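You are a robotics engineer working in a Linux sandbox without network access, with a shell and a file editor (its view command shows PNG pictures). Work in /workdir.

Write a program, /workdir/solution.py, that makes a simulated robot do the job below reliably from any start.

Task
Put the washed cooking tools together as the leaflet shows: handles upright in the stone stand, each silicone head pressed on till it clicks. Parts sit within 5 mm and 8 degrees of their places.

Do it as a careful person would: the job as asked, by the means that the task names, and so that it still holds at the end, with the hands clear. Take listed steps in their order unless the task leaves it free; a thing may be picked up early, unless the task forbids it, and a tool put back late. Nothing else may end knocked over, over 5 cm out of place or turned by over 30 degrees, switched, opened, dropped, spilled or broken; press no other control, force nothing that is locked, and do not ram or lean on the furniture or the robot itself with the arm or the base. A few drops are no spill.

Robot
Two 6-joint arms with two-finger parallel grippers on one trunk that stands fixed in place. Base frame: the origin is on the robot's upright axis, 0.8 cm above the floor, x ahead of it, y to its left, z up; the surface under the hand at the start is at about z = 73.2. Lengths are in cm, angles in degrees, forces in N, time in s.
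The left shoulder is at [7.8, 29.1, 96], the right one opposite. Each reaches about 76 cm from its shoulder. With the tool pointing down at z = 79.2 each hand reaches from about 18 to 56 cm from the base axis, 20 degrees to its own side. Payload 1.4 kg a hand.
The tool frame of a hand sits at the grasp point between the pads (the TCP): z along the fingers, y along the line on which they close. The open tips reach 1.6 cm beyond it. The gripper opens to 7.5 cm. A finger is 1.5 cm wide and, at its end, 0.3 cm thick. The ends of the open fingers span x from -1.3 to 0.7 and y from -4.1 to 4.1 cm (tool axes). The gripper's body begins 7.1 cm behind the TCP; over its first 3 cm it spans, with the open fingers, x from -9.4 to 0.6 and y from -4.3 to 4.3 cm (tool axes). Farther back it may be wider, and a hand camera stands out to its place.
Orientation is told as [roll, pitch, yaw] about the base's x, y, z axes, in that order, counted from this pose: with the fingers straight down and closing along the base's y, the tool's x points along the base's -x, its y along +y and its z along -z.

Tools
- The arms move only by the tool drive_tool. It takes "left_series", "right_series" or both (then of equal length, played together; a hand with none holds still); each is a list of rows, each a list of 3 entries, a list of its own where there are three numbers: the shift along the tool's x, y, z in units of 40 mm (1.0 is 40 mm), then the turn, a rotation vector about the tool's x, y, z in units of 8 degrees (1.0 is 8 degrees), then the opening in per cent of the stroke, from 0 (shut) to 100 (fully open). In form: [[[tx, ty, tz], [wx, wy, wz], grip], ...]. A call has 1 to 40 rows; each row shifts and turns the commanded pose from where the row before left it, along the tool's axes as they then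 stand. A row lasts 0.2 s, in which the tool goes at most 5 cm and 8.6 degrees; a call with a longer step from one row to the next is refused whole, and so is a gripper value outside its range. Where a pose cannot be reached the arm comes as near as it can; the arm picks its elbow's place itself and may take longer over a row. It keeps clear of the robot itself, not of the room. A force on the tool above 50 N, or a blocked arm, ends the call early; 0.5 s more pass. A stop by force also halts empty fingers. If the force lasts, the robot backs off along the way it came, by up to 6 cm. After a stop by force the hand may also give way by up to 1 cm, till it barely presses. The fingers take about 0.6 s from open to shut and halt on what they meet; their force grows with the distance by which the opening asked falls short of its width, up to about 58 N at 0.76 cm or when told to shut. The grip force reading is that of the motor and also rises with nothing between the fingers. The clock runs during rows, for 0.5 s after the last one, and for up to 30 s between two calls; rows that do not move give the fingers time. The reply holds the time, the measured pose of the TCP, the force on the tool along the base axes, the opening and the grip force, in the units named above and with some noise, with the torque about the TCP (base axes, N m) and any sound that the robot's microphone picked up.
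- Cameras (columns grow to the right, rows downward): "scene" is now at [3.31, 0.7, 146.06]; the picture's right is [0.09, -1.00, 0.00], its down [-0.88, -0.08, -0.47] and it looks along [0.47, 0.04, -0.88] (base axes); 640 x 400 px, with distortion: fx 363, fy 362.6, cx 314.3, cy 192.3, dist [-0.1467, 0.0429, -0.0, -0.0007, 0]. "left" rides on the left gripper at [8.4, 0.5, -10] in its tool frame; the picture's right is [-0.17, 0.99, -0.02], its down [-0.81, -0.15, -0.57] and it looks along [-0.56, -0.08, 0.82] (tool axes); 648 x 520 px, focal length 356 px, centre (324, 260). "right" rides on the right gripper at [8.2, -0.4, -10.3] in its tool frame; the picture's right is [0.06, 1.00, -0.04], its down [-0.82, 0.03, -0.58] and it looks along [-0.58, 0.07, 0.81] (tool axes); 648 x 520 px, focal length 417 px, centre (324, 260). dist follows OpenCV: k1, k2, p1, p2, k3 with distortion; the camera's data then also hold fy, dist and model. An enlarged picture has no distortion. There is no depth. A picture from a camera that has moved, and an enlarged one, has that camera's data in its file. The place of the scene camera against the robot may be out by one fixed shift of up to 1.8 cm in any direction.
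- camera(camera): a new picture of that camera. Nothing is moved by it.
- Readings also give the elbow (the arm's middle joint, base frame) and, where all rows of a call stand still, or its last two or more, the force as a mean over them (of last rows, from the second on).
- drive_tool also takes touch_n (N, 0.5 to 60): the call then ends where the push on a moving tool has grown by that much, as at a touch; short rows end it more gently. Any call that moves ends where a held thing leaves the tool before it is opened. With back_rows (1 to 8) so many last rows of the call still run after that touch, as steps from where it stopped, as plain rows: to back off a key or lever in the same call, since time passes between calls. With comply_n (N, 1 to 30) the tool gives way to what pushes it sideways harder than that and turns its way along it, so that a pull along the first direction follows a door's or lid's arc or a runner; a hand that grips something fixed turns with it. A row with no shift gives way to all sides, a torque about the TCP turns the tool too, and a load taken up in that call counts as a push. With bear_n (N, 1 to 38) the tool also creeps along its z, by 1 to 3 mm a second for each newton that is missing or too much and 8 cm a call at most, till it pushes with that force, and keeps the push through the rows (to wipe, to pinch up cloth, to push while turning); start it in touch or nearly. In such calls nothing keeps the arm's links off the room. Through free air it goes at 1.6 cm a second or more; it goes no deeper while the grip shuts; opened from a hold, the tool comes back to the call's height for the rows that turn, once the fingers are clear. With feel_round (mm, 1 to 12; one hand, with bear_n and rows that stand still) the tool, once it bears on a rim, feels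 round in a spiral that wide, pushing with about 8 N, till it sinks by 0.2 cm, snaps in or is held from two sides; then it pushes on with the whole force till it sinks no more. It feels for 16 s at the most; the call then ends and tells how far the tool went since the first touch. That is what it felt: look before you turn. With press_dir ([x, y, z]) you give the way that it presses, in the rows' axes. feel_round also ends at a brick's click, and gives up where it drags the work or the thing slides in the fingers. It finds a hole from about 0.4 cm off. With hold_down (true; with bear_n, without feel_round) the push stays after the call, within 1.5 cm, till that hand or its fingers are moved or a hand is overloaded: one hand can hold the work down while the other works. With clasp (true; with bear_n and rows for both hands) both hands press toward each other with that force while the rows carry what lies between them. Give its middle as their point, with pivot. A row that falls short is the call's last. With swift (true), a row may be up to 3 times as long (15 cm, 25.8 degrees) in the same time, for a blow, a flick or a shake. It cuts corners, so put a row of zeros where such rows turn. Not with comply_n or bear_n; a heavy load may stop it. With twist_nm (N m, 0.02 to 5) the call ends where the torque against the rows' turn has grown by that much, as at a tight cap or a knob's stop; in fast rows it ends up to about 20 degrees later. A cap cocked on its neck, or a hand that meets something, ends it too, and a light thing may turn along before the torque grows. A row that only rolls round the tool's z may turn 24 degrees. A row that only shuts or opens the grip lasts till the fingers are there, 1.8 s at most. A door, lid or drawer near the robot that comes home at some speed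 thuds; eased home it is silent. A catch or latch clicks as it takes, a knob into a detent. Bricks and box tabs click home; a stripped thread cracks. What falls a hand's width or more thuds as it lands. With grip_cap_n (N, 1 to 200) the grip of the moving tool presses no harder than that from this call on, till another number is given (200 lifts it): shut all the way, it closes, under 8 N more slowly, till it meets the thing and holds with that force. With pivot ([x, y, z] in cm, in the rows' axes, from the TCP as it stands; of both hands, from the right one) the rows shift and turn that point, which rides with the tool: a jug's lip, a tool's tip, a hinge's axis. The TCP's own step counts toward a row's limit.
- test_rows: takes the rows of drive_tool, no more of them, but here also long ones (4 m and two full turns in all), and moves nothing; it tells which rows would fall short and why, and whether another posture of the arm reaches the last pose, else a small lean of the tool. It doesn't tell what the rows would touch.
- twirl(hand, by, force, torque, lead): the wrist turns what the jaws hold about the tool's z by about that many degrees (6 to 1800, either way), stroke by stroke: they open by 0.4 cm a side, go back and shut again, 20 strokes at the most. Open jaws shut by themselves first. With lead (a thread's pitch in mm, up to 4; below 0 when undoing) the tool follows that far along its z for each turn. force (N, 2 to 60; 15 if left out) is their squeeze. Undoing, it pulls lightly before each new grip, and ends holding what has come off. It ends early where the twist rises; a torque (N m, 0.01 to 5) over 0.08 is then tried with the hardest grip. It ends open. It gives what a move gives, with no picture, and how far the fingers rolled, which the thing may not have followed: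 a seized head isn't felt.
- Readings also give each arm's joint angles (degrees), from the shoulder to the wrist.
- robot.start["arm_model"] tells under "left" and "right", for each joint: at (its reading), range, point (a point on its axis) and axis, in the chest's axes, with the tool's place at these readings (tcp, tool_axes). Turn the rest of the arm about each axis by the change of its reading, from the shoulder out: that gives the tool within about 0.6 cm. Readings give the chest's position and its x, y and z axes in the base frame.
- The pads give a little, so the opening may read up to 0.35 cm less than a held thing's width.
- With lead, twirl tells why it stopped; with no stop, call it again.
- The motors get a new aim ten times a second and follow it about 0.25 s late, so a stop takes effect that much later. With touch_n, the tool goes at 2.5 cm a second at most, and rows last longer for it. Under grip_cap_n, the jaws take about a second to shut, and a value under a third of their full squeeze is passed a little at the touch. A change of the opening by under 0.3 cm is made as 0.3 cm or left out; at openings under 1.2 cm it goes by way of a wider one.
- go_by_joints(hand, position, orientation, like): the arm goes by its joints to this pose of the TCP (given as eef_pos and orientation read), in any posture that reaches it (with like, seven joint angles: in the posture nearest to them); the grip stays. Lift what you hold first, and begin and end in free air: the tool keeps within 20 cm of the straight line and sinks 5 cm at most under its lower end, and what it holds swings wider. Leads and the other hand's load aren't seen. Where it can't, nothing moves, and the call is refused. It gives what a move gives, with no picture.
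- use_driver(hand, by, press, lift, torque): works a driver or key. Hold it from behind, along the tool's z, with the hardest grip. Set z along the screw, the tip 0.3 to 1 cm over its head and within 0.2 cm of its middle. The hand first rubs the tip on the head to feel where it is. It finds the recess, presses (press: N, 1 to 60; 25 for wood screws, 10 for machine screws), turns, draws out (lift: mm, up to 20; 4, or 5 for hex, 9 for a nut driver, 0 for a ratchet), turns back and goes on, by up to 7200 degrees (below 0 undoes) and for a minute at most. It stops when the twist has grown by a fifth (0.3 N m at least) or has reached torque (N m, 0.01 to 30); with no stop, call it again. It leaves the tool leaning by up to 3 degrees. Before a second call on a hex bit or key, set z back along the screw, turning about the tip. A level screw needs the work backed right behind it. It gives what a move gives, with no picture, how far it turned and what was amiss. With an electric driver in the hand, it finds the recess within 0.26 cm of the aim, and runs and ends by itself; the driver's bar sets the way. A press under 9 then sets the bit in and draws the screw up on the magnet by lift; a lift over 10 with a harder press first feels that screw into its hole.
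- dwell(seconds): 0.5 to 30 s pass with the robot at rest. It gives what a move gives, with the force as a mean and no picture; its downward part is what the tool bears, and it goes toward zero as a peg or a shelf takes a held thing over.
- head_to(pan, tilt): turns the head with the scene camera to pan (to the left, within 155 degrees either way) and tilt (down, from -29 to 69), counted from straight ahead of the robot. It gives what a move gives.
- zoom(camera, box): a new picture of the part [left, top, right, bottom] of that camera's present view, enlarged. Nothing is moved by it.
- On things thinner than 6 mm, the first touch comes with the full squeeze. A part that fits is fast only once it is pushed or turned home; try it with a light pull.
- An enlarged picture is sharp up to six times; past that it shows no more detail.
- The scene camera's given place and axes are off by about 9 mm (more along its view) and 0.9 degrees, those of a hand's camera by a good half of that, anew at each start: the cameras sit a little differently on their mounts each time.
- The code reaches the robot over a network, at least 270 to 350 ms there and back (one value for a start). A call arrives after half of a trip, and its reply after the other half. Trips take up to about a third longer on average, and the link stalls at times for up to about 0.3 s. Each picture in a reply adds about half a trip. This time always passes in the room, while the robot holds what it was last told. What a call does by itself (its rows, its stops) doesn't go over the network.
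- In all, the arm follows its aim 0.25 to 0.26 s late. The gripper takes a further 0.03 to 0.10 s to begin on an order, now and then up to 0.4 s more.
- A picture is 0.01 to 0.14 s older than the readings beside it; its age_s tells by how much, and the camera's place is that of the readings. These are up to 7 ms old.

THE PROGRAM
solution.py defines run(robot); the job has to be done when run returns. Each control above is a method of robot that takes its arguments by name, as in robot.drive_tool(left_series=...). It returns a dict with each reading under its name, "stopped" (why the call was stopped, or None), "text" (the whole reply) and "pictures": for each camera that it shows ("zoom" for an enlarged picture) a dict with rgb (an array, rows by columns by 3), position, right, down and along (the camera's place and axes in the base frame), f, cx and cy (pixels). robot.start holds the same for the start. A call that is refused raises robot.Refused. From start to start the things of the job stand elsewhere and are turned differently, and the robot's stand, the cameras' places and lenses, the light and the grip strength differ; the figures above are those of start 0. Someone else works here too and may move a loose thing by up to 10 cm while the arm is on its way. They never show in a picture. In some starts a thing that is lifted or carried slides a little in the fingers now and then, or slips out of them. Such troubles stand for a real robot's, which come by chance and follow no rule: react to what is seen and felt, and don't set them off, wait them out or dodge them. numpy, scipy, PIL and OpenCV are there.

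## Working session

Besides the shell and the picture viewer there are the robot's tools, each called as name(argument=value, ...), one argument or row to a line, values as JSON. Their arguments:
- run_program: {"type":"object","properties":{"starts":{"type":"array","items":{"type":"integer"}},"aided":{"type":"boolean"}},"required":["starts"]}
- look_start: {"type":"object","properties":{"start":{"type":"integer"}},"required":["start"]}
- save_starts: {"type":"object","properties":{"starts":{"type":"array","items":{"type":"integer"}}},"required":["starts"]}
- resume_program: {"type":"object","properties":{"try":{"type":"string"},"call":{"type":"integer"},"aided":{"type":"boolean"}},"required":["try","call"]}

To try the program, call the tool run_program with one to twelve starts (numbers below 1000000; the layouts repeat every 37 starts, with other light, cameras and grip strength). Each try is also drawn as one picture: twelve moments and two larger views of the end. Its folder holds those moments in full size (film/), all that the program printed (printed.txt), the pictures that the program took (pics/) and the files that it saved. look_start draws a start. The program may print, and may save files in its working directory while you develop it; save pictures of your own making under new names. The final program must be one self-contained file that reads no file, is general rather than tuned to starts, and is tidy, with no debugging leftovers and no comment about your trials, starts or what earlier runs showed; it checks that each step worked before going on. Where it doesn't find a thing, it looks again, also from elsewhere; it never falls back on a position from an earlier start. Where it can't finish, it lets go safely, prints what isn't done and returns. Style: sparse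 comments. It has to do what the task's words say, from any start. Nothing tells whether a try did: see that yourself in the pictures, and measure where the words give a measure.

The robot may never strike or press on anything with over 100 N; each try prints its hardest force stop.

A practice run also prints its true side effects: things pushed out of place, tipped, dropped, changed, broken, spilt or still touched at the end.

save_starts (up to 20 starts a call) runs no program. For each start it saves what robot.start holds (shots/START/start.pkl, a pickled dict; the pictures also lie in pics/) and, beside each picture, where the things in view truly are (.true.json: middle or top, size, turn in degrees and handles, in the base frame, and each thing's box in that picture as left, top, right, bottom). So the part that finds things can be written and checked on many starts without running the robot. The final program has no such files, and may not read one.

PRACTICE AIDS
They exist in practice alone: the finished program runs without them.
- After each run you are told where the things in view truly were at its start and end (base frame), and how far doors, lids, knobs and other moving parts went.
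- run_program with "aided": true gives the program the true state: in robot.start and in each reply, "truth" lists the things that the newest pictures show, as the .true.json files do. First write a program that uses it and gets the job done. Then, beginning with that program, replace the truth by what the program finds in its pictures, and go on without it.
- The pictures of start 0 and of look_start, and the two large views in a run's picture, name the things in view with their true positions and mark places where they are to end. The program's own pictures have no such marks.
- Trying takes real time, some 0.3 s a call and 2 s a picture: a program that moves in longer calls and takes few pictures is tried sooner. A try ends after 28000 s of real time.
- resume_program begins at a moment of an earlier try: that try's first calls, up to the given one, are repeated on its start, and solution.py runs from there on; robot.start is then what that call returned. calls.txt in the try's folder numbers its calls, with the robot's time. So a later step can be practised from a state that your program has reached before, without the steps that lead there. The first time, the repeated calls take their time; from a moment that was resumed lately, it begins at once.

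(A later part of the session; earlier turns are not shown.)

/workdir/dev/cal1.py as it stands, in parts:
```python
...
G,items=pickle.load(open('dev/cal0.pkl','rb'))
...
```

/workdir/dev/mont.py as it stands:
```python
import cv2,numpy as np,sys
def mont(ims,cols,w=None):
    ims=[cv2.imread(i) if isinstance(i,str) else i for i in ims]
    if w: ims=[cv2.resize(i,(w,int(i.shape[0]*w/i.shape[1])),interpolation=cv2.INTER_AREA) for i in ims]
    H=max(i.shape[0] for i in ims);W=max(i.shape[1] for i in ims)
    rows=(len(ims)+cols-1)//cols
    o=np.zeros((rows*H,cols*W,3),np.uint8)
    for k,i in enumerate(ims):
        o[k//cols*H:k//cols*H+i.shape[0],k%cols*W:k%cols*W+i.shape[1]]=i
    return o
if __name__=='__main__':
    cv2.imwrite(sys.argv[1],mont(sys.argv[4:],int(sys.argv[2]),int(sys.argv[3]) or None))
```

View /workdir/view/a.png

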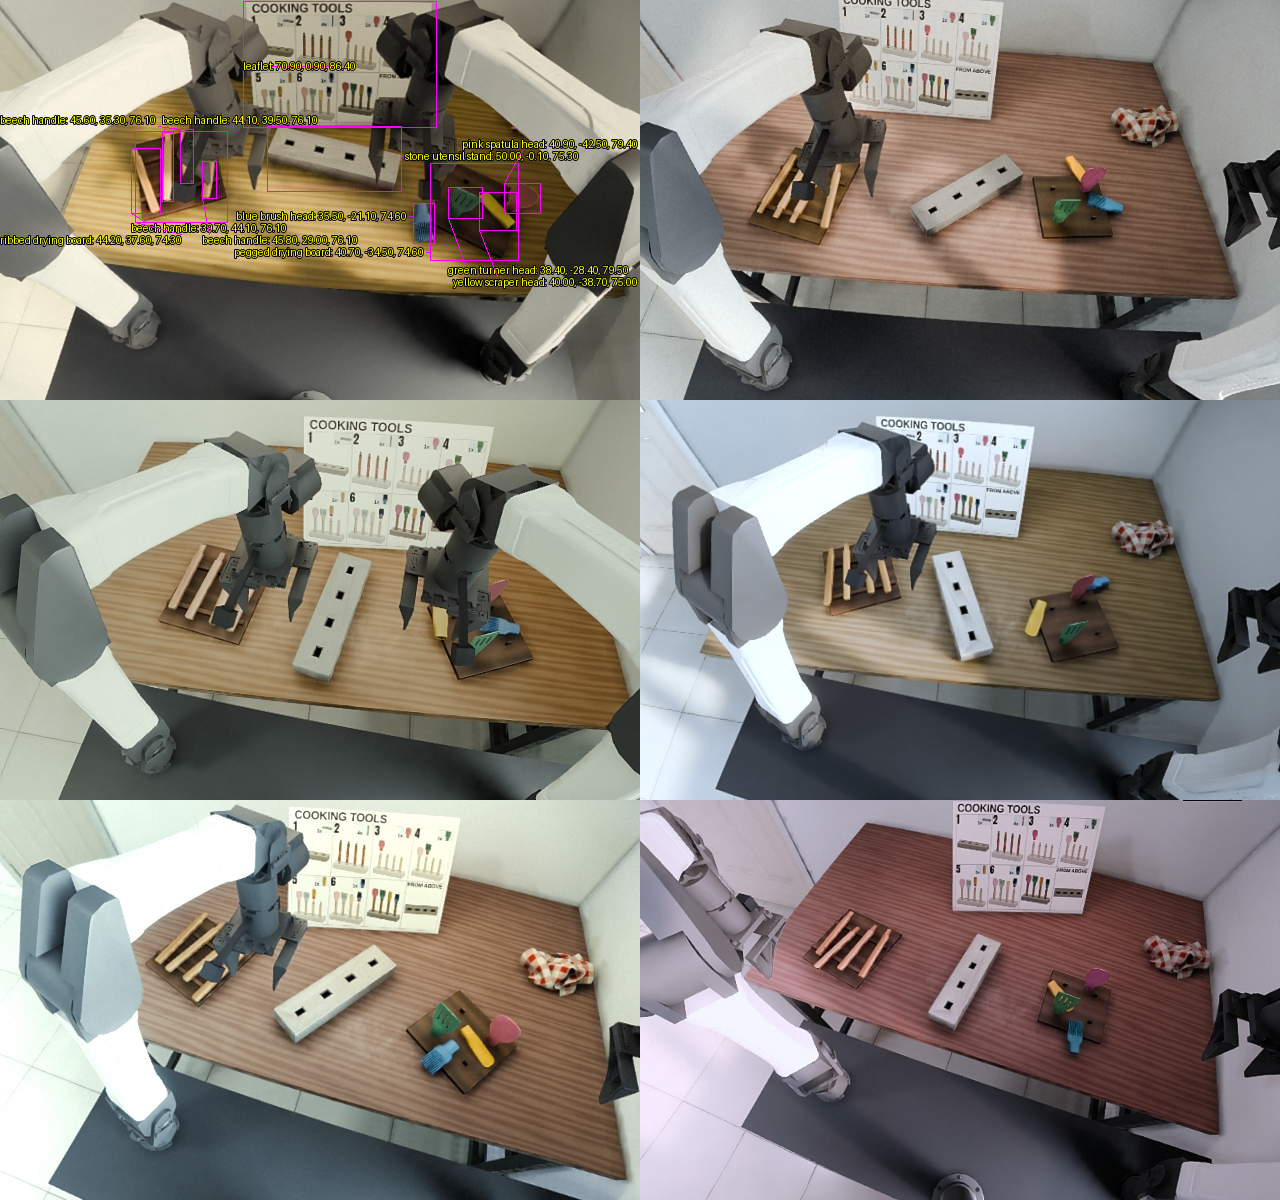

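```bash
cd /workdir && ls runs/003_start5/pics/*.png; ls runs/006_start0/pics/*.png | wc -l;  ls runs/007_start0/pics/*.png | wc -l; python dev/mont.py view/a.png 4 400 $(ls runs/007_start1/pics/*.png | head -16); python dev/mont.py view/b.png 3 520 $(ls runs/003_start5/pics/*zoom.png | head -6)
```

```text
runs/003_start5/pics/000_left.png
runs/003_start5/pics/000_right.png
runs/003_start5/pics/000_scene.png
runs/003_start5/pics/001_zoom.png
runs/003_start5/pics/002_zoom.png
runs/003_start5/pics/003_zoom.png
runs/003_start5/pics/004_zoom.png
runs/003_start5/pics/005_zoom.png
runs/003_start5/pics/006_zoom.png
runs/003_start5/pics/007_zoom.png
runs/003_start5/pics/008_zoom.png
runs/003_start5/pics/009_zoom.png
runs/003_start5/pics/010_zoom.png
runs/003_start5/pics/011_zoom.png
runs/003_start5/pics/012_zoom.png
runs/003_start5/pics/014_zoom.png
15
73
```

View /workdir/view/a.png

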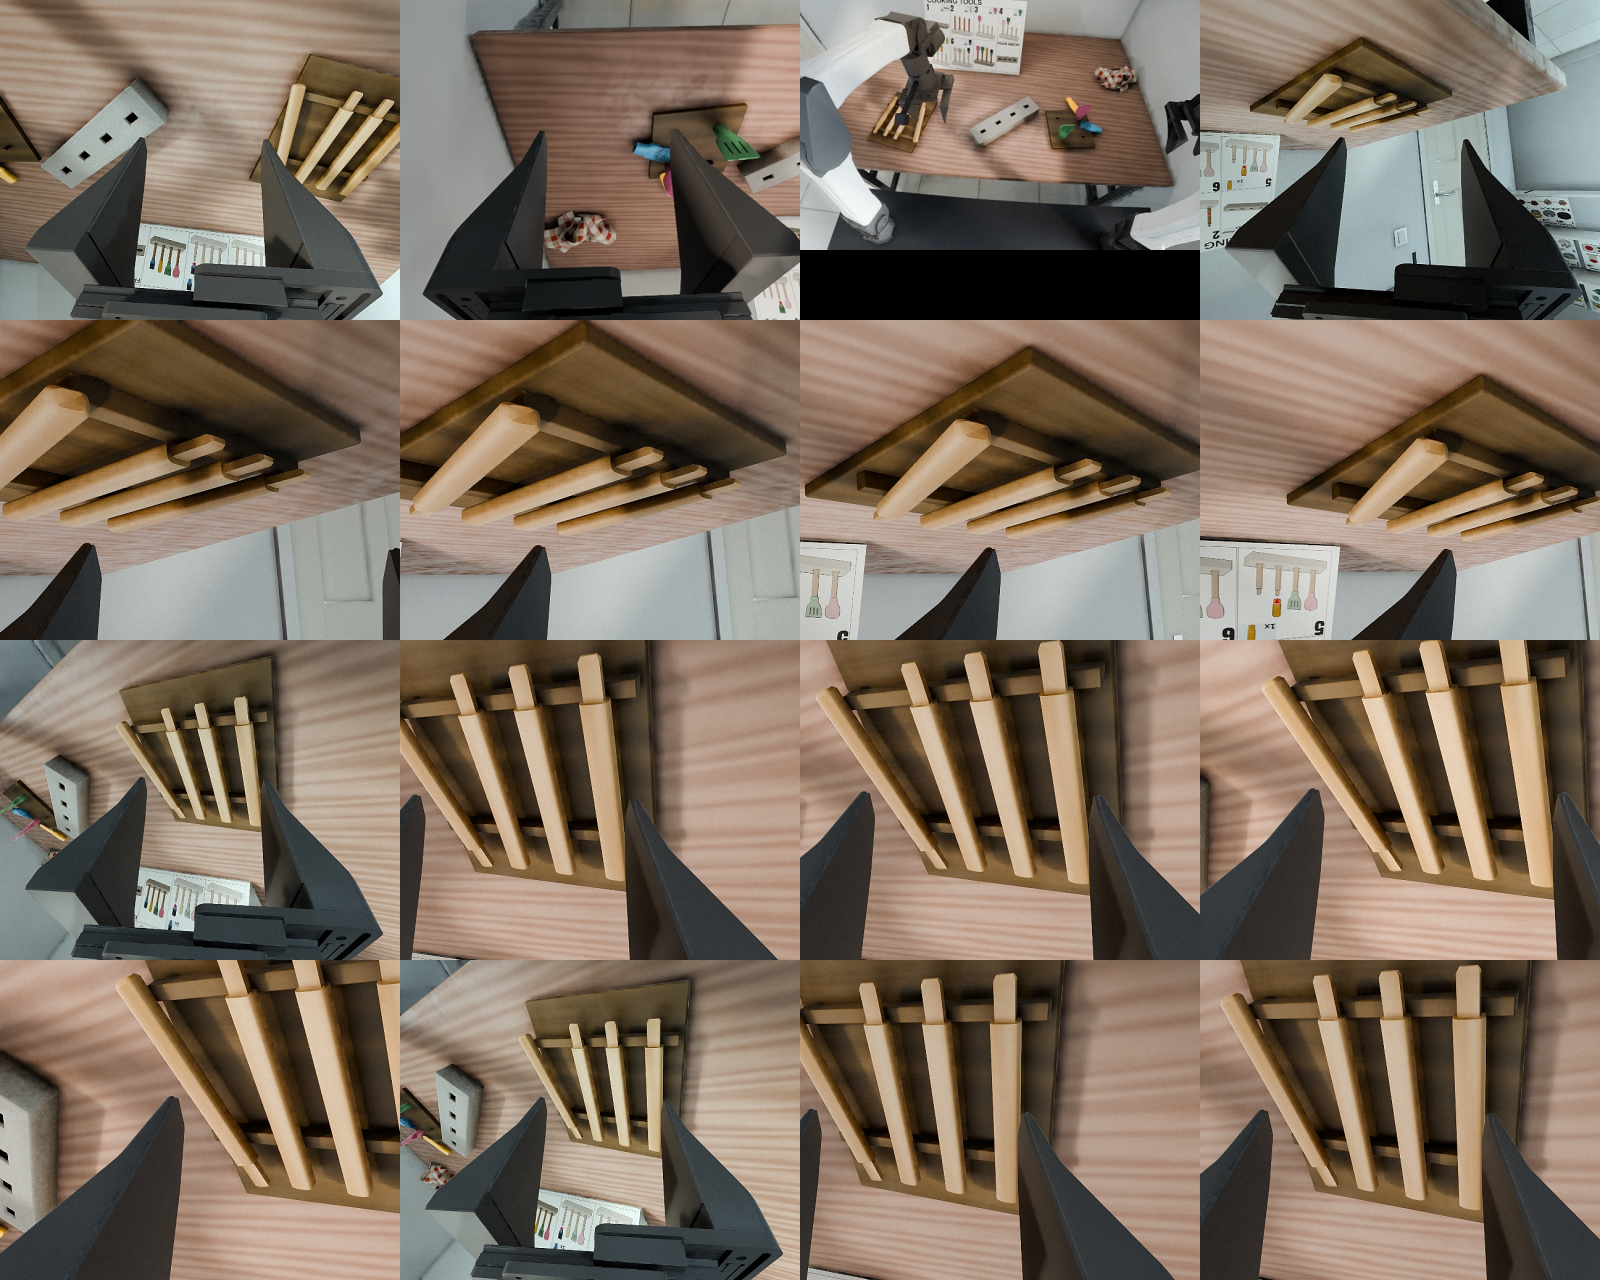

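View /workdir/view/b.png

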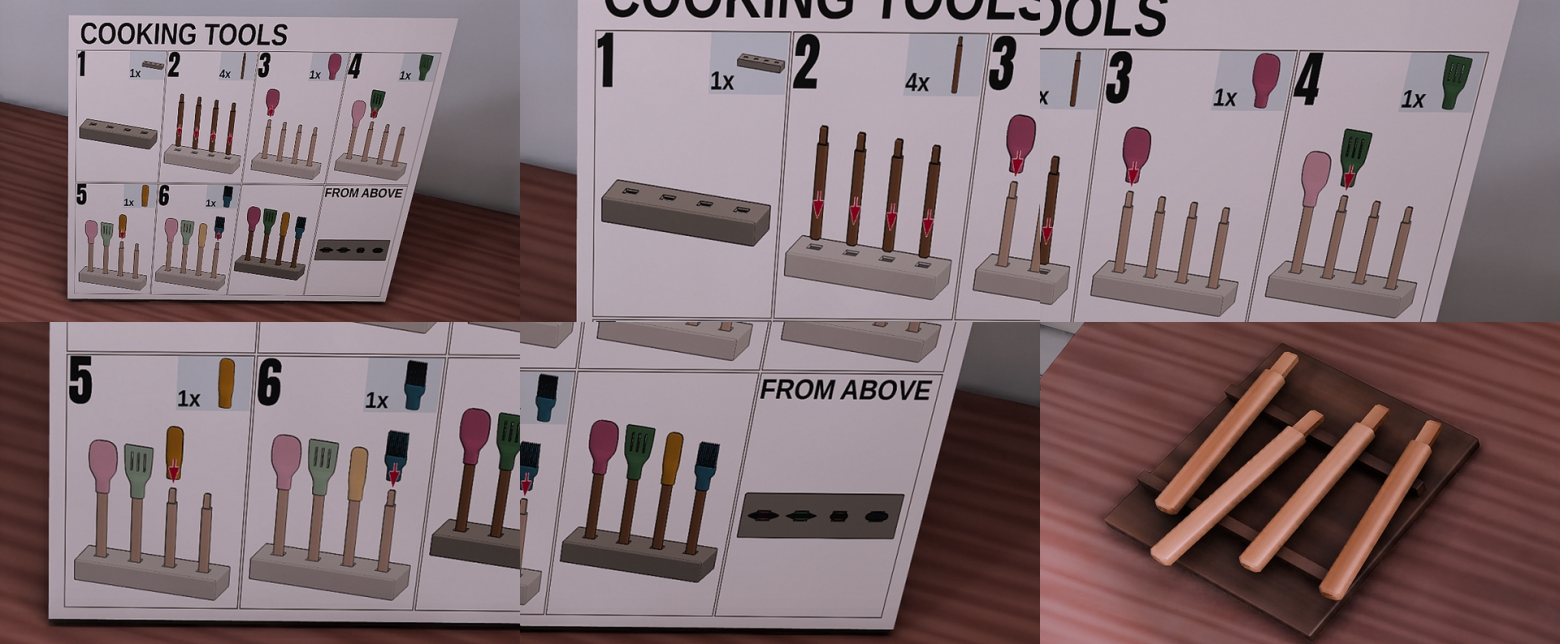

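```bash
cd /workdir && cat dev/cal1.py; python - <<'E'
import pickle,json
d=pickle.load(open('shots/0/start.pkl','rb'))
print([k for k in d])
for c in d['pictures']: print({k:v for k,v in d['pictures'][c].items() if k!='rgb'})
L=pickle.load(open('runs/005_start0/log.pkl','rb'))
print([(t,list(r.get('pictures',{}))) for t,r in L][:12],len(L))
for t,r in L[:4]:
    print(t,[k for k in r],[{k:v for k,v in p.items() if k!='rgb'} for p in r['pictures'].values()])
for s in range(20):
    th={t['name']:t for c in ['left','right','scene'] for t in json.load(open(f'shots/{s}/pics/000_{c}.true.json'))['things']}
    print(s,[(th[n]['centre'][:2],th[n]['yaw']) for n in ['stone utensil stand','leaflet','pegged drying board','ribbed drying board'] if n in th], th['leaflet']['size'])
E
head -20 runs/009_start0/calls.txt | cut -c1-200
```

```text
from cal0 import *
G,items=pickle.load(open('dev/cal0.pkl','rb'))
print(items[3]['r'].keys())
def torques(h,q):
    def pe(q):
        s,e,w,b,T=links(h,q)
        return 1.47*(s[2]+e[2])/2+.98*(e[2]+w[2])/2+.47*(w[2]+3*b[2])/4+.4*(b+3.5*T[:3,2])[2]+.6*(b+7*T[:3,2])[2]
    return np.array([-(pe(q+d*.1)-pe(q-d*.1))/np.radians(.2)*.0981 for d in np.eye(6)])
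for s in range(3):
  st=pickle.load(open(f'shots/{s}/start.pkl','rb'))
  it=[i for i in items if i['s']==s and i['cam']=='zoom'][0];E=inv(campose(it['p']))@it['TS']@inv(it['T']);print('scene',E[:3,3],np.degrees(rotvec(E[:3,:3])))
  for h in SIDE:
    X=inv(read_pose(st,h))@campose(st['pictures'][h]);I=[i for i in items if i['s']==s and i['cam']==h]
    for it in I:
        it['q']=ik(h,campose(it['p'])@inv(X))[0];it['tq']=torques(h,it['q']);it['lag']=it['q']-ik(h,it['r']['cmd'])[0]
        E=X@inv(campose(it['p']))@it['TS']@inv(it['T'])@inv(X)
        if s==0 and h=='left': print(it['q'].round(),E[:3,3],np.degrees(rotvec(E[:3,:3])),it['tq'])
    for name in ['off','sag','sag+play']:
        def f(x,full=False):
            o=[]
            for it in I:
                dq=x[:6].copy()
                if 'sag' in name: dq+=x[16:22]*it['tq']
                if 'play' in name: dq+=x[22:28]*np.tanh(it['tq']/.03)
                C=fk(h,it['q']+dq)@X@dT(x[6:12]*[1,1,1,.01745,.01745,.01745])
                E=inv(it['TS']@dT([*x[12:15],0,0,x[15]*.01745]))@C@it['T']
                o.append(np.r_[E[:3,3],np.degrees(rotvec(E[:3,:3]))])
            if full: return np.array(o)
            return np.r_[(np.array(o)/[.05,.05,.05,.4,.15,.1]).ravel(),x/np.r_[[3]*6,[.4]*3,[.4]*3,.05,.05,.05,.3,[.5]*3,[2]*3,[1]*6]]
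        x=least_squares(f,np.zeros(28)).x
        print(s,h,name,'rms',f(x,True).std(0),'off',x[:6],'he',x[6:12],*(['\n      sag',x[17:21],x[23:27]] if 'sag' in name else []))
['stopped', 'text', 'time_s', 'left_eef_pos', 'left_orientation', 'left_contact_force', 'left_moment', 'left_gripper_width', 'left_gripper_force', 'left_joint angles', 'left_elbow', 'right_eef_pos', 'right_orientation', 'right_contact_force', 'right_moment', 'right_gripper_width', 'right_gripper_force', 'right_joint angles', 'right_elbow', 'chest position', 'chest axes', 'head pan, tilt', 'pictures', 'arm_model']
{'position': array([  3.31,   0.7 , 146.06]), 'right': array([ 0.0889, -0.996 ,  0.    ]), 'down': array([-0.8765, -0.0782, -0.475 ]), 'along': array([ 0.4732,  0.0422, -0.88  ]), 'f': 363.0, 'cx': 314.3, 'cy': 192.3, 'fy': 362.6, 'dist': array([-0.1467,  0.0429, -0.    , -0.0007,  0.    ]), 'model': 'radial', 'age_s': 0.045}
{'position': array([ 23.36, -11.5 , 109.61]), 'right': array([-0.0666,  0.9967,  0.0461]), 'down': array([0.8148, 0.0277, 0.579 ]), 'along': array([ 0.5759,  0.0761, -0.814 ]), 'f': 416.9, 'cx': 324.0, 'cy': 260.0, 'age_s': 0.025}
{'position': array([ 20.61,  17.  , 108.76]), 'right': array([0.1732, 0.9848, 0.0135]), 'down': array([ 0.8106, -0.1503,  0.566 ]), 'along': array([ 0.5595, -0.0871, -0.8243]), 'f': 355.5, 'cx': 324.0, 'cy': 260.0, 'age_s': 0.032}
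[('start', ['scene', 'right', 'left']), ('scene', ['scene']), ('stand', ['zoom']), ('fing', ['left']), ('fing', ['left']), ('fing', ['left']), ('fing', ['left']), ('cal', ['left']), ('cal', ['left']), ('cal', ['left']), ('cal', ['left']), ('cal', ['left'])] 51
start ['stopped', 'time_s', 'left_eef_pos', 'left_orientation', 'left_contact_force', 'left_moment', 'left_gripper_width', 'left_gripper_force', 'left_joint angles', 'left_elbow', 'right_eef_pos', 'right_orientation', 'right_contact_force', 'right_moment', 'right_gripper_width', 'right_gripper_force', 'right_joint angles', 'right_elbow', 'chest position', 'chest axes', 'head pan, tilt', 'truth', 'pictures', 'arm_model'] [{'position': array([  3.31,   0.7 , 146.06]), 'right': array([ 0.0889, -0.996 ,  0.    ]), 'down': array([-0.8765, -0.0782, -0.475 ]), 'along': array([ 0.4732,  0.0422, -0.88  ]), 'f': 363.0, 'cx': 314.3, 'cy': 192.3, 'fy': 362.6, 'dist': array([-0.1467,  0.0429, -0.    , -0.0007,  0.    ]), 'model': 'radial', 'age_s': 0.045}, {'position': array([ 23.36, -11.5 , 109.61]), 'right': array([-0.0666,  0.9967,  0.0461]), 'down': array([0.8148, 0.0277, 0.579 ]), 'along': array([ 0.5759,  0.0761, -0.814 ]), 'f': 416.9, 'cx': 324.0, 'cy': 260.0, 'age_s': 0.025}, {'position': array([ 20.61,  17.  , 108.76]), 'right': array([0.1732, 0.9848, 0.0135]), 'down': array([ 0.8106, -0.1503,  0.566 ]), 'along': array([ 0.5595, -0.0871, -0.8243]), 'f': 355.5, 'cx': 324.0, 'cy': 260.0, 'age_s': 0.032}]
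scene ['stopped', 'taken', 'truth', 'pictures'] [{'position': array([  3.31,   0.7 , 146.06]), 'right': array([ 0.0889, -0.996 ,  0.    ]), 'down': array([-0.8765, -0.0782, -0.475 ]), 'along': array([ 0.4732,  0.0422, -0.88  ]), 'f': 363.0, 'cx': 314.3, 'cy': 192.3, 'fy': 362.6, 'dist': array([-0.1467,  0.0429, -0.    , -0.0007,  0.    ]), 'model': 'radial', 'age_s': 0.041}]
stand ['stopped', '2.99 times; it has an f, cx and cy of its own', 'truth', 'pictures'] [{'position': array([  3.31,   0.7 , 146.06]), 'right': array([ 0.0889, -0.996 ,  0.    ]), 'down': array([-0.8765, -0.0782, -0.475 ]), 'along': array([ 0.4732,  0.0422, -0.88  ]), 'f': 1086.2, 'cx': 253.0, 'cy': 294.8, 'age_s': 0.035}]
fing ['stopped', 'taken', 'truth', 'pictures'] [{'position': array([ 15.86,  39.59, 109.15]), 'right': array([-0.1775,  0.9839,  0.0213]), 'down': array([0.813 , 0.1343, 0.5666]), 'along': array([ 0.5546,  0.1179, -0.8238]), 'f': 355.5, 'cx': 324.0, 'cy': 260.0, 'age_s': 0.056}]
0 [([50.0, -0.1], -101.0), ([70.9, 0.9], -84.0), ([40.7, -34.5], -114.0), ([44.2, 37.6], -67.0)] [42.0, 19.3, 26.5]
1 3.9 s drive_tool
2 7.6 s drive_tool
3 9.5 s drive_tool
4 11.0 s drive_tool
5 12.3 s drive_tool
6 12.6 s camera
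7 14.3 s drive_tool
8 15.6 s drive_tool
9 16.0 s camera
10 17.6 s drive_tool
11 18.9 s drive_tool
12 19.3 s camera
13 21.1 s drive_tool
14 22.4 s drive_tool
15 22.7 s camera
16 24.4 s drive_tool
17 25.6 s drive_tool
18 26.0 s camera
19 27.6 s drive_tool
20 28.9 s drive_toolTraceback (most recent call last):
  File "<stdin>", line 11, in <module>
KeyError: 'leaflet'
```

```bash
cd /workdir && python dev/mont.py view/a.png 4 440 $(for s in 6 7 8 9 10 11 12 13 14 15 16 17 18 19; do echo shots/$s/pics/000_scene.png; done)
```

```text
(no output)
```

View /workdir/view/a.png

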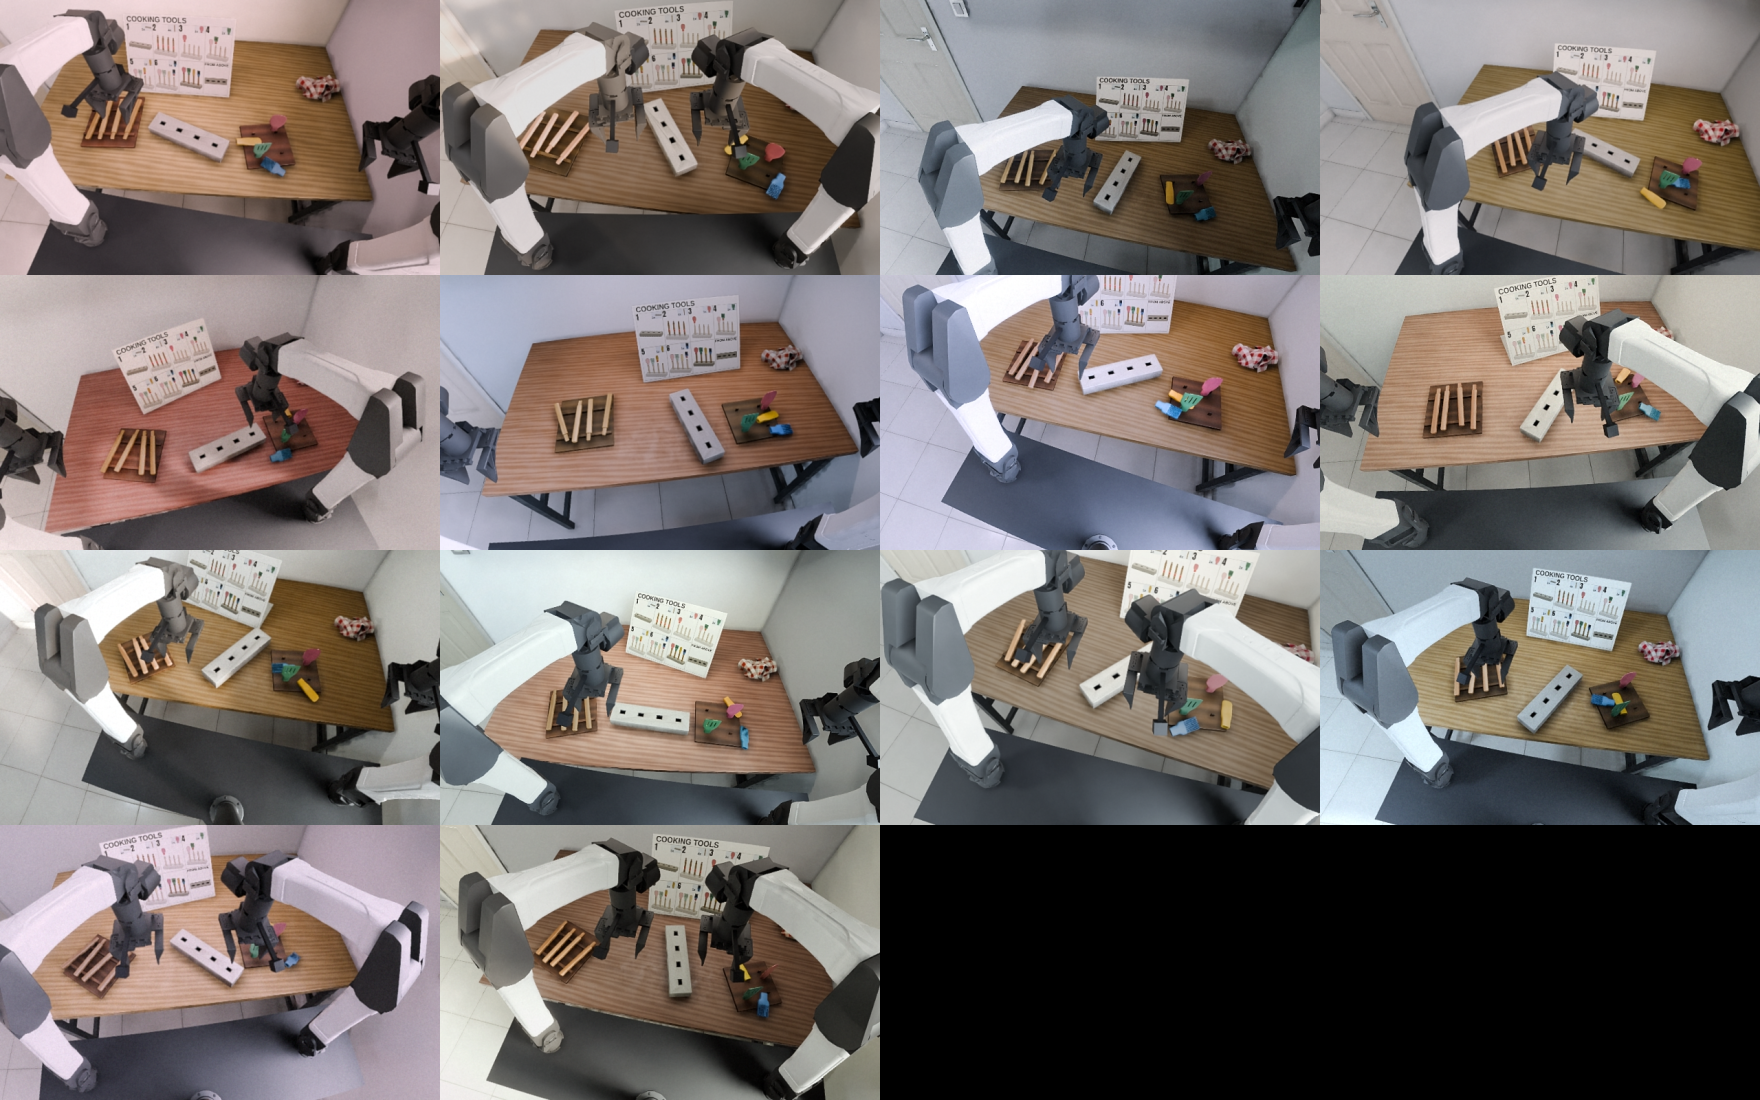

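```bash
cd /workdir && python - <<'E'
import pickle,json
for s in range(20):
    d=pickle.load(open(f'shots/{s}/start.pkl','rb'))
    th={t['name']:t for c in ['left','right','scene'] for t in json.load(open(f'shots/{s}/pics/000_{c}.true.json'))['things']}
    print(s,[(*th[n]['centre'][:2],th[n]['yaw']) if n in th else None for n in ['stone utensil stand','leaflet','pegged drying board','ribbed drying board']], d['left_eef_pos'],d['right_eef_pos'],d['right_orientation'][2],d['pictures']['scene']['position'])
E
sed -n 1,60p dev/cal0.py | cut -c1-220
```

```text
0 [(50.0, -0.1, -101.0), (70.9, 0.9, -84.0), (40.7, -34.5, -114.0), (44.2, 37.6, -67.0)] [29.11, 16.32, 98.7] [31.5, -11.03, 99.29] 0.3 [  3.31   0.7  146.06]
1 [(48.0, -1.0, -52.0), None, (47.3, -26.1, -85.0), (46.2, 38.8, -102.0)] [33.98, 20.07, 97.78] [26.98, -45.39, 101.64] -0.4 [  3.88   0.58 146.56]
2 [(42.8, 6.5, 171.0), None, (44.8, -26.3, -65.0), (44.6, 34.8, -96.0)] [29.74, 15.43, 96.96] [31.45, -11.19, 96.99] 0.4 [  3.27   1.49 146.11]
3 [(44.3, 7.9, 25.0), None, (44.7, -21.8, -68.0), (48.8, 37.0, -62.0)] [34.53, 19.34, 97.61] [28.01, -43.12, 100.71] -0.3 [  3.14   1.42 146.  ]
4 [(48.3, 9.3, -35.0), None, (45.7, -21.5, -127.0), (48.1, 45.8, -110.0)] [33.06, 21.8, 97.82] [29.63, -40.52, 97.6] -0.3 [  3.3    2.75 146.44]
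5 [(43.9, 14.2, 171.0), None, (46.9, -15.8, -93.0), (44.6, 50.2, -101.0)] [19.19, 52.8, 97.22] [30.5, -38.14, 97.04] -0.2 [  2.38   2.45 145.62]
6 [(43.6, 13.3, 74.0), (73.6, 22.2, -86.0), (45.5, -15.7, -76.0), (46.7, 44.0, -82.0)] [34.5, 30.58, 97.15] [29.92, -39.82, 96.95] -0.2 [  3.48   1.3  146.27]
7 [(45.3, -2.0, 24.0), None, (36.0, -31.8, -113.0), (44.6, 38.0, -106.0)] [31.68, 10.45, 98.0] [30.98, -12.34, 98.0] 0.2 [3.4800e+00 5.0000e-02 1.4618e+02]
8 [(50.2, -0.3, 161.0), None, (50.7, -27.4, -76.0), (47.4, 38.2, -75.0)] [30.92, 12.56, 97.13] [26.78, -45.43, 97.1] -0.3 [  5.09   2.18 148.18]
9 [(59.3, -2.5, 72.0), None, (53.7, -30.7, -100.0), (53.4, 30.9, -56.0)] [31.8, 10.07, 97.99] [25.91, -46.53, 97.91] -0.3 [  4.63   2.56 147.72]
10 [(36.8, -12.4, -78.0), None, (38.7, -40.0, -92.0), (43.5, 24.0, -107.0)] [29.05, 41.6, 97.61] [32.52, -22.25, 97.85] 0.3 [  4.35  -1.94 147.24]
11 [(52.0, -14.2, 15.0), None, (52.1, -35.5, -86.0), (59.0, 25.2, -88.0)] [28.79, 42.36, 96.43] [22.87, -49.97, 100.22] -0.4 [  4.57  -1.05 147.32]
12 [(54.2, 11.7, -55.0), None, (52.5, -18.9, -84.0), (49.1, 45.8, -83.0)] [32.73, 22.02, 99.45] [29.64, -40.04, 97.13] -0.2 [  2.67   2.52 145.87]
13 [(47.7, -7.6, -34.0), None, (50.0, -35.7, -78.0), (48.1, 28.3, -87.0)] [28.19, 43.11, 97.81] [30.09, -14.4, 97.76] 0.2 [  3.76  -0.47 146.44]
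14 [(50.8, 7.2, 146.0), None, (50.1, -16.9, -80.0), (44.3, 46.0, -51.0)] [32.2, 23.02, 98.0] [29.6, -40.55, 98.17] -0.3 [  2.89   1.75 145.86]
15 [(40.6, 6.0, 88.0), None, (42.6, -21.1, -91.0), (40.8, 38.8, -72.0)] [27.63, 18.92, 101.88] [28.34, -42.9, 96.53] -0.4 [  4.48   1.18 147.23]
16 [(47.3, 4.5, -42.0), None, (43.4, -20.4, -84.0), (50.0, 38.0, -103.0)] [33.63, 20.64, 97.47] [27.06, -3.5, 97.54] 0.2 [  3.1    1.81 146.03]
17 [(42.1, 2.8, -30.0), None, (45.6, -24.3, -64.0), (48.1, 34.8, -69.0)] [33.46, 21.16, 98.13] [27.74, -43.85, 100.96] -0.2 [  3.52   1.35 146.32]
18 [(43.1, -7.1, 44.0), None, (45.3, -29.5, -92.0), (46.6, 33.0, -127.0)] [31.54, 11.2, 98.11] [29.1, -16.25, 98.14] 0.3 [  3.33  -1.12 146.12]
19 [(43.3, 0.2, 13.0), (74.5, -4.7, -87.0), (38.8, -27.8, -69.0), (39.6, 42.8, -111.0)] [30.32, 14.22, 97.41] [31.89, -10.3, 97.43] 0.3 [  3.1    1.61 145.99]
import sys,pickle,itertools;sys.path[:0]=['src','dev']
from kin import *
exec(open('dev/exp_base.py').read())
from mont import mont
from scipy.optimize import least_squares
def rbox(L,W,H,r):
    pts=[]
    for sx,sy,sz in itertools.product([-1,1],repeat=3):
        c=np.array([sx*(L/2-r),sy*(W/2-r),-H/2+sz*(H/2-r)])
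        for d in [(1,0,0),(0,1,0),(0,0,1),(1,1,0),(1,0,1),(0,1,1),(1,1,1)]: pts.append(c+r*unit(np.array(d)*[sx,sy,sz]))
    return np.array(pts)
def verts(g):
    r,pitch,a,b,c,d=g
    V=[rbox(30,8,4.2,r)]
    for i in range(4):
        for e,z in [(c,0),(0,-d)]:
            V.append([[pitch*(i-1.5)+sx*(a+e),sy*(b+e),z] for sx,sy in [(-1,-1),(1,-1),(1,1),(-1,1)]])
    return np.vstack(V)
def pr(p,T,X):
    c=apply(T,X);return c[:,:2]/c[:,2:]*p['f']+[p['cx']-.5,p['cy']-.5]
def blobs(rgb,size):
    g=cv2.GaussianBlur(rgb.astype(np.float32).mean(2),(0,0),0.8);k=int(size)|1
    bg=cv2.morphologyEx(g,cv2.MORPH_CLOSE,np.ones((k,k)))
    n,lab,st,ce=cv2.connectedComponentsWithStats((g<0.4*bg).astype(np.uint8))
    return np.array([ce[i] for i in range(1,n) if st[i,4]>size*size/60 and max(st[i,2:4])<size and st[i,4]>0.35*st[i,2]*st[i,3]])
def measure(p,T,V,L):
    U=pr(p,T,V);out=[]
    polys=[(cv2.convexHull(U[:56].astype(np.float32),returnPoints=False).ravel(),None)]
    for i in range(4):
        a=56+8*i+np.arange(4);polys+=[(a,a+4),(a+4,a)]
    for idx,other in polys:
        cen=U[idx].mean(0)
        for a,b in zip(idx,np.roll(idx,-1)):
            l=np.linalg.norm(U[a]-U[b]);t=(U[b]-U[a])/l;n=np.array([t[1],-t[0]]);n*=np.sign(n@(U[a]-cen))
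            for w in ([.3,.43,.57,.7] if other is not None else (np.arange(int(l/10))+.5)/max(1,int(l/10))):
                u=pr(p,T,V[[a]]*(1-w)+V[[b]]*w)[0]
                if other is not None and cv2.pointPolygonTest(U[other].astype(np.float32),tuple(u),False)<0: continue
                out.append([a,b,w,*u,*n,other is not None])
    o=np.array(out);u,n=o[:,3:5],o[:,5:7];t=n[:,::-1]*[1,-1]
    d=np.arange(-L-2,L+2.1,.5);im=p['rgb'].astype(np.float32)
    pf=sum(cv2.remap(im,(u[:,None]+d[:,None]*n[:,None]+k*t[:,None]).astype(np.float32),None,cv2.INTER_LINEAR,borderMode=cv2.BORDER_REPLICATE) for k in[-1.5,0,1.5])/3
    gr=np.linalg.norm(pf[:,4:]-pf[:,:-4],axis=2);d=d[2:-2]
    j=np.clip((gr*np.exp(-.5*(d/L)**2)).argmax(1),1,len(d)-2);i=np.arange(len(j))
    j=np.clip(j+(gr[i,j+1]>gr[i,j])-(gr[i,j-1]>gr[i,j]).astype(int),1,len(d)-2)
    off=d[j]+.25*np.clip((gr[i,j+1]-gr[i,j-1])/(2*gr[i,j]-gr[i,j+1]-gr[i,j-1]+1e-6),-1,1)
    ok=(gr[i,j]>10)&(u>3).all(1)&(u<np.array(im.shape[1::-1])-4).all(1)
    return o[ok,0].astype(int),o[ok,1].astype(int),o[ok,2:3],(u+off[:,None]*n)[ok],n[ok],o[ok,7]
def res(p,T,V,m):
    a,b,w,u,n,h=m
    return ((pr(p,T,V[a]*(1-w)+V[b]*w)-u)*n).sum(1)
def dT(x): return pose(rot(x[3:]),x[:3])
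if __name__=='__main__':
    G=np.array([.25,7.1,1.0,.65,.15,.3]);items=[]
    for s in range(3):
        Lg=pickle.load(open(f'runs/005_start{s}/log.pkl','rb'))
        S=Lg[0][1]['truth'][0];k=S['size'][0]/30;TS=pose(turn(UP,S['yaw']),S['centre'][:2]+[S['foot_top_z'][0]+4.2*k])
        for tag,r in Lg:
            if tag not in('cal','stand'):continue
            cam,p=list(r['pictures'].items())[0];T=inv(campose(p))@TS
            Hc=np.array([[7.1*(i-1.5),0,-.2] for i in range(4)])*k;U=pr(p,T,Hc);B=blobs(p['rgb'],4.5*p['f']/T[2,3])
```

```bash
cd /workdir && ls runs/004_start5/pics/*.png runs/009_start0/pics/*zoom.png; python dev/mont.py view/a.png 3 560 $(ls runs/004_start5/pics/*.png | tail -8) runs/009_start0/pics/*zoom.png
```

```text
runs/004_start5/pics/000_left.png
runs/004_start5/pics/000_right.png
runs/004_start5/pics/000_scene.png
runs/004_start5/pics/060_scene.png
runs/009_start0/pics/096_zoom.png
```

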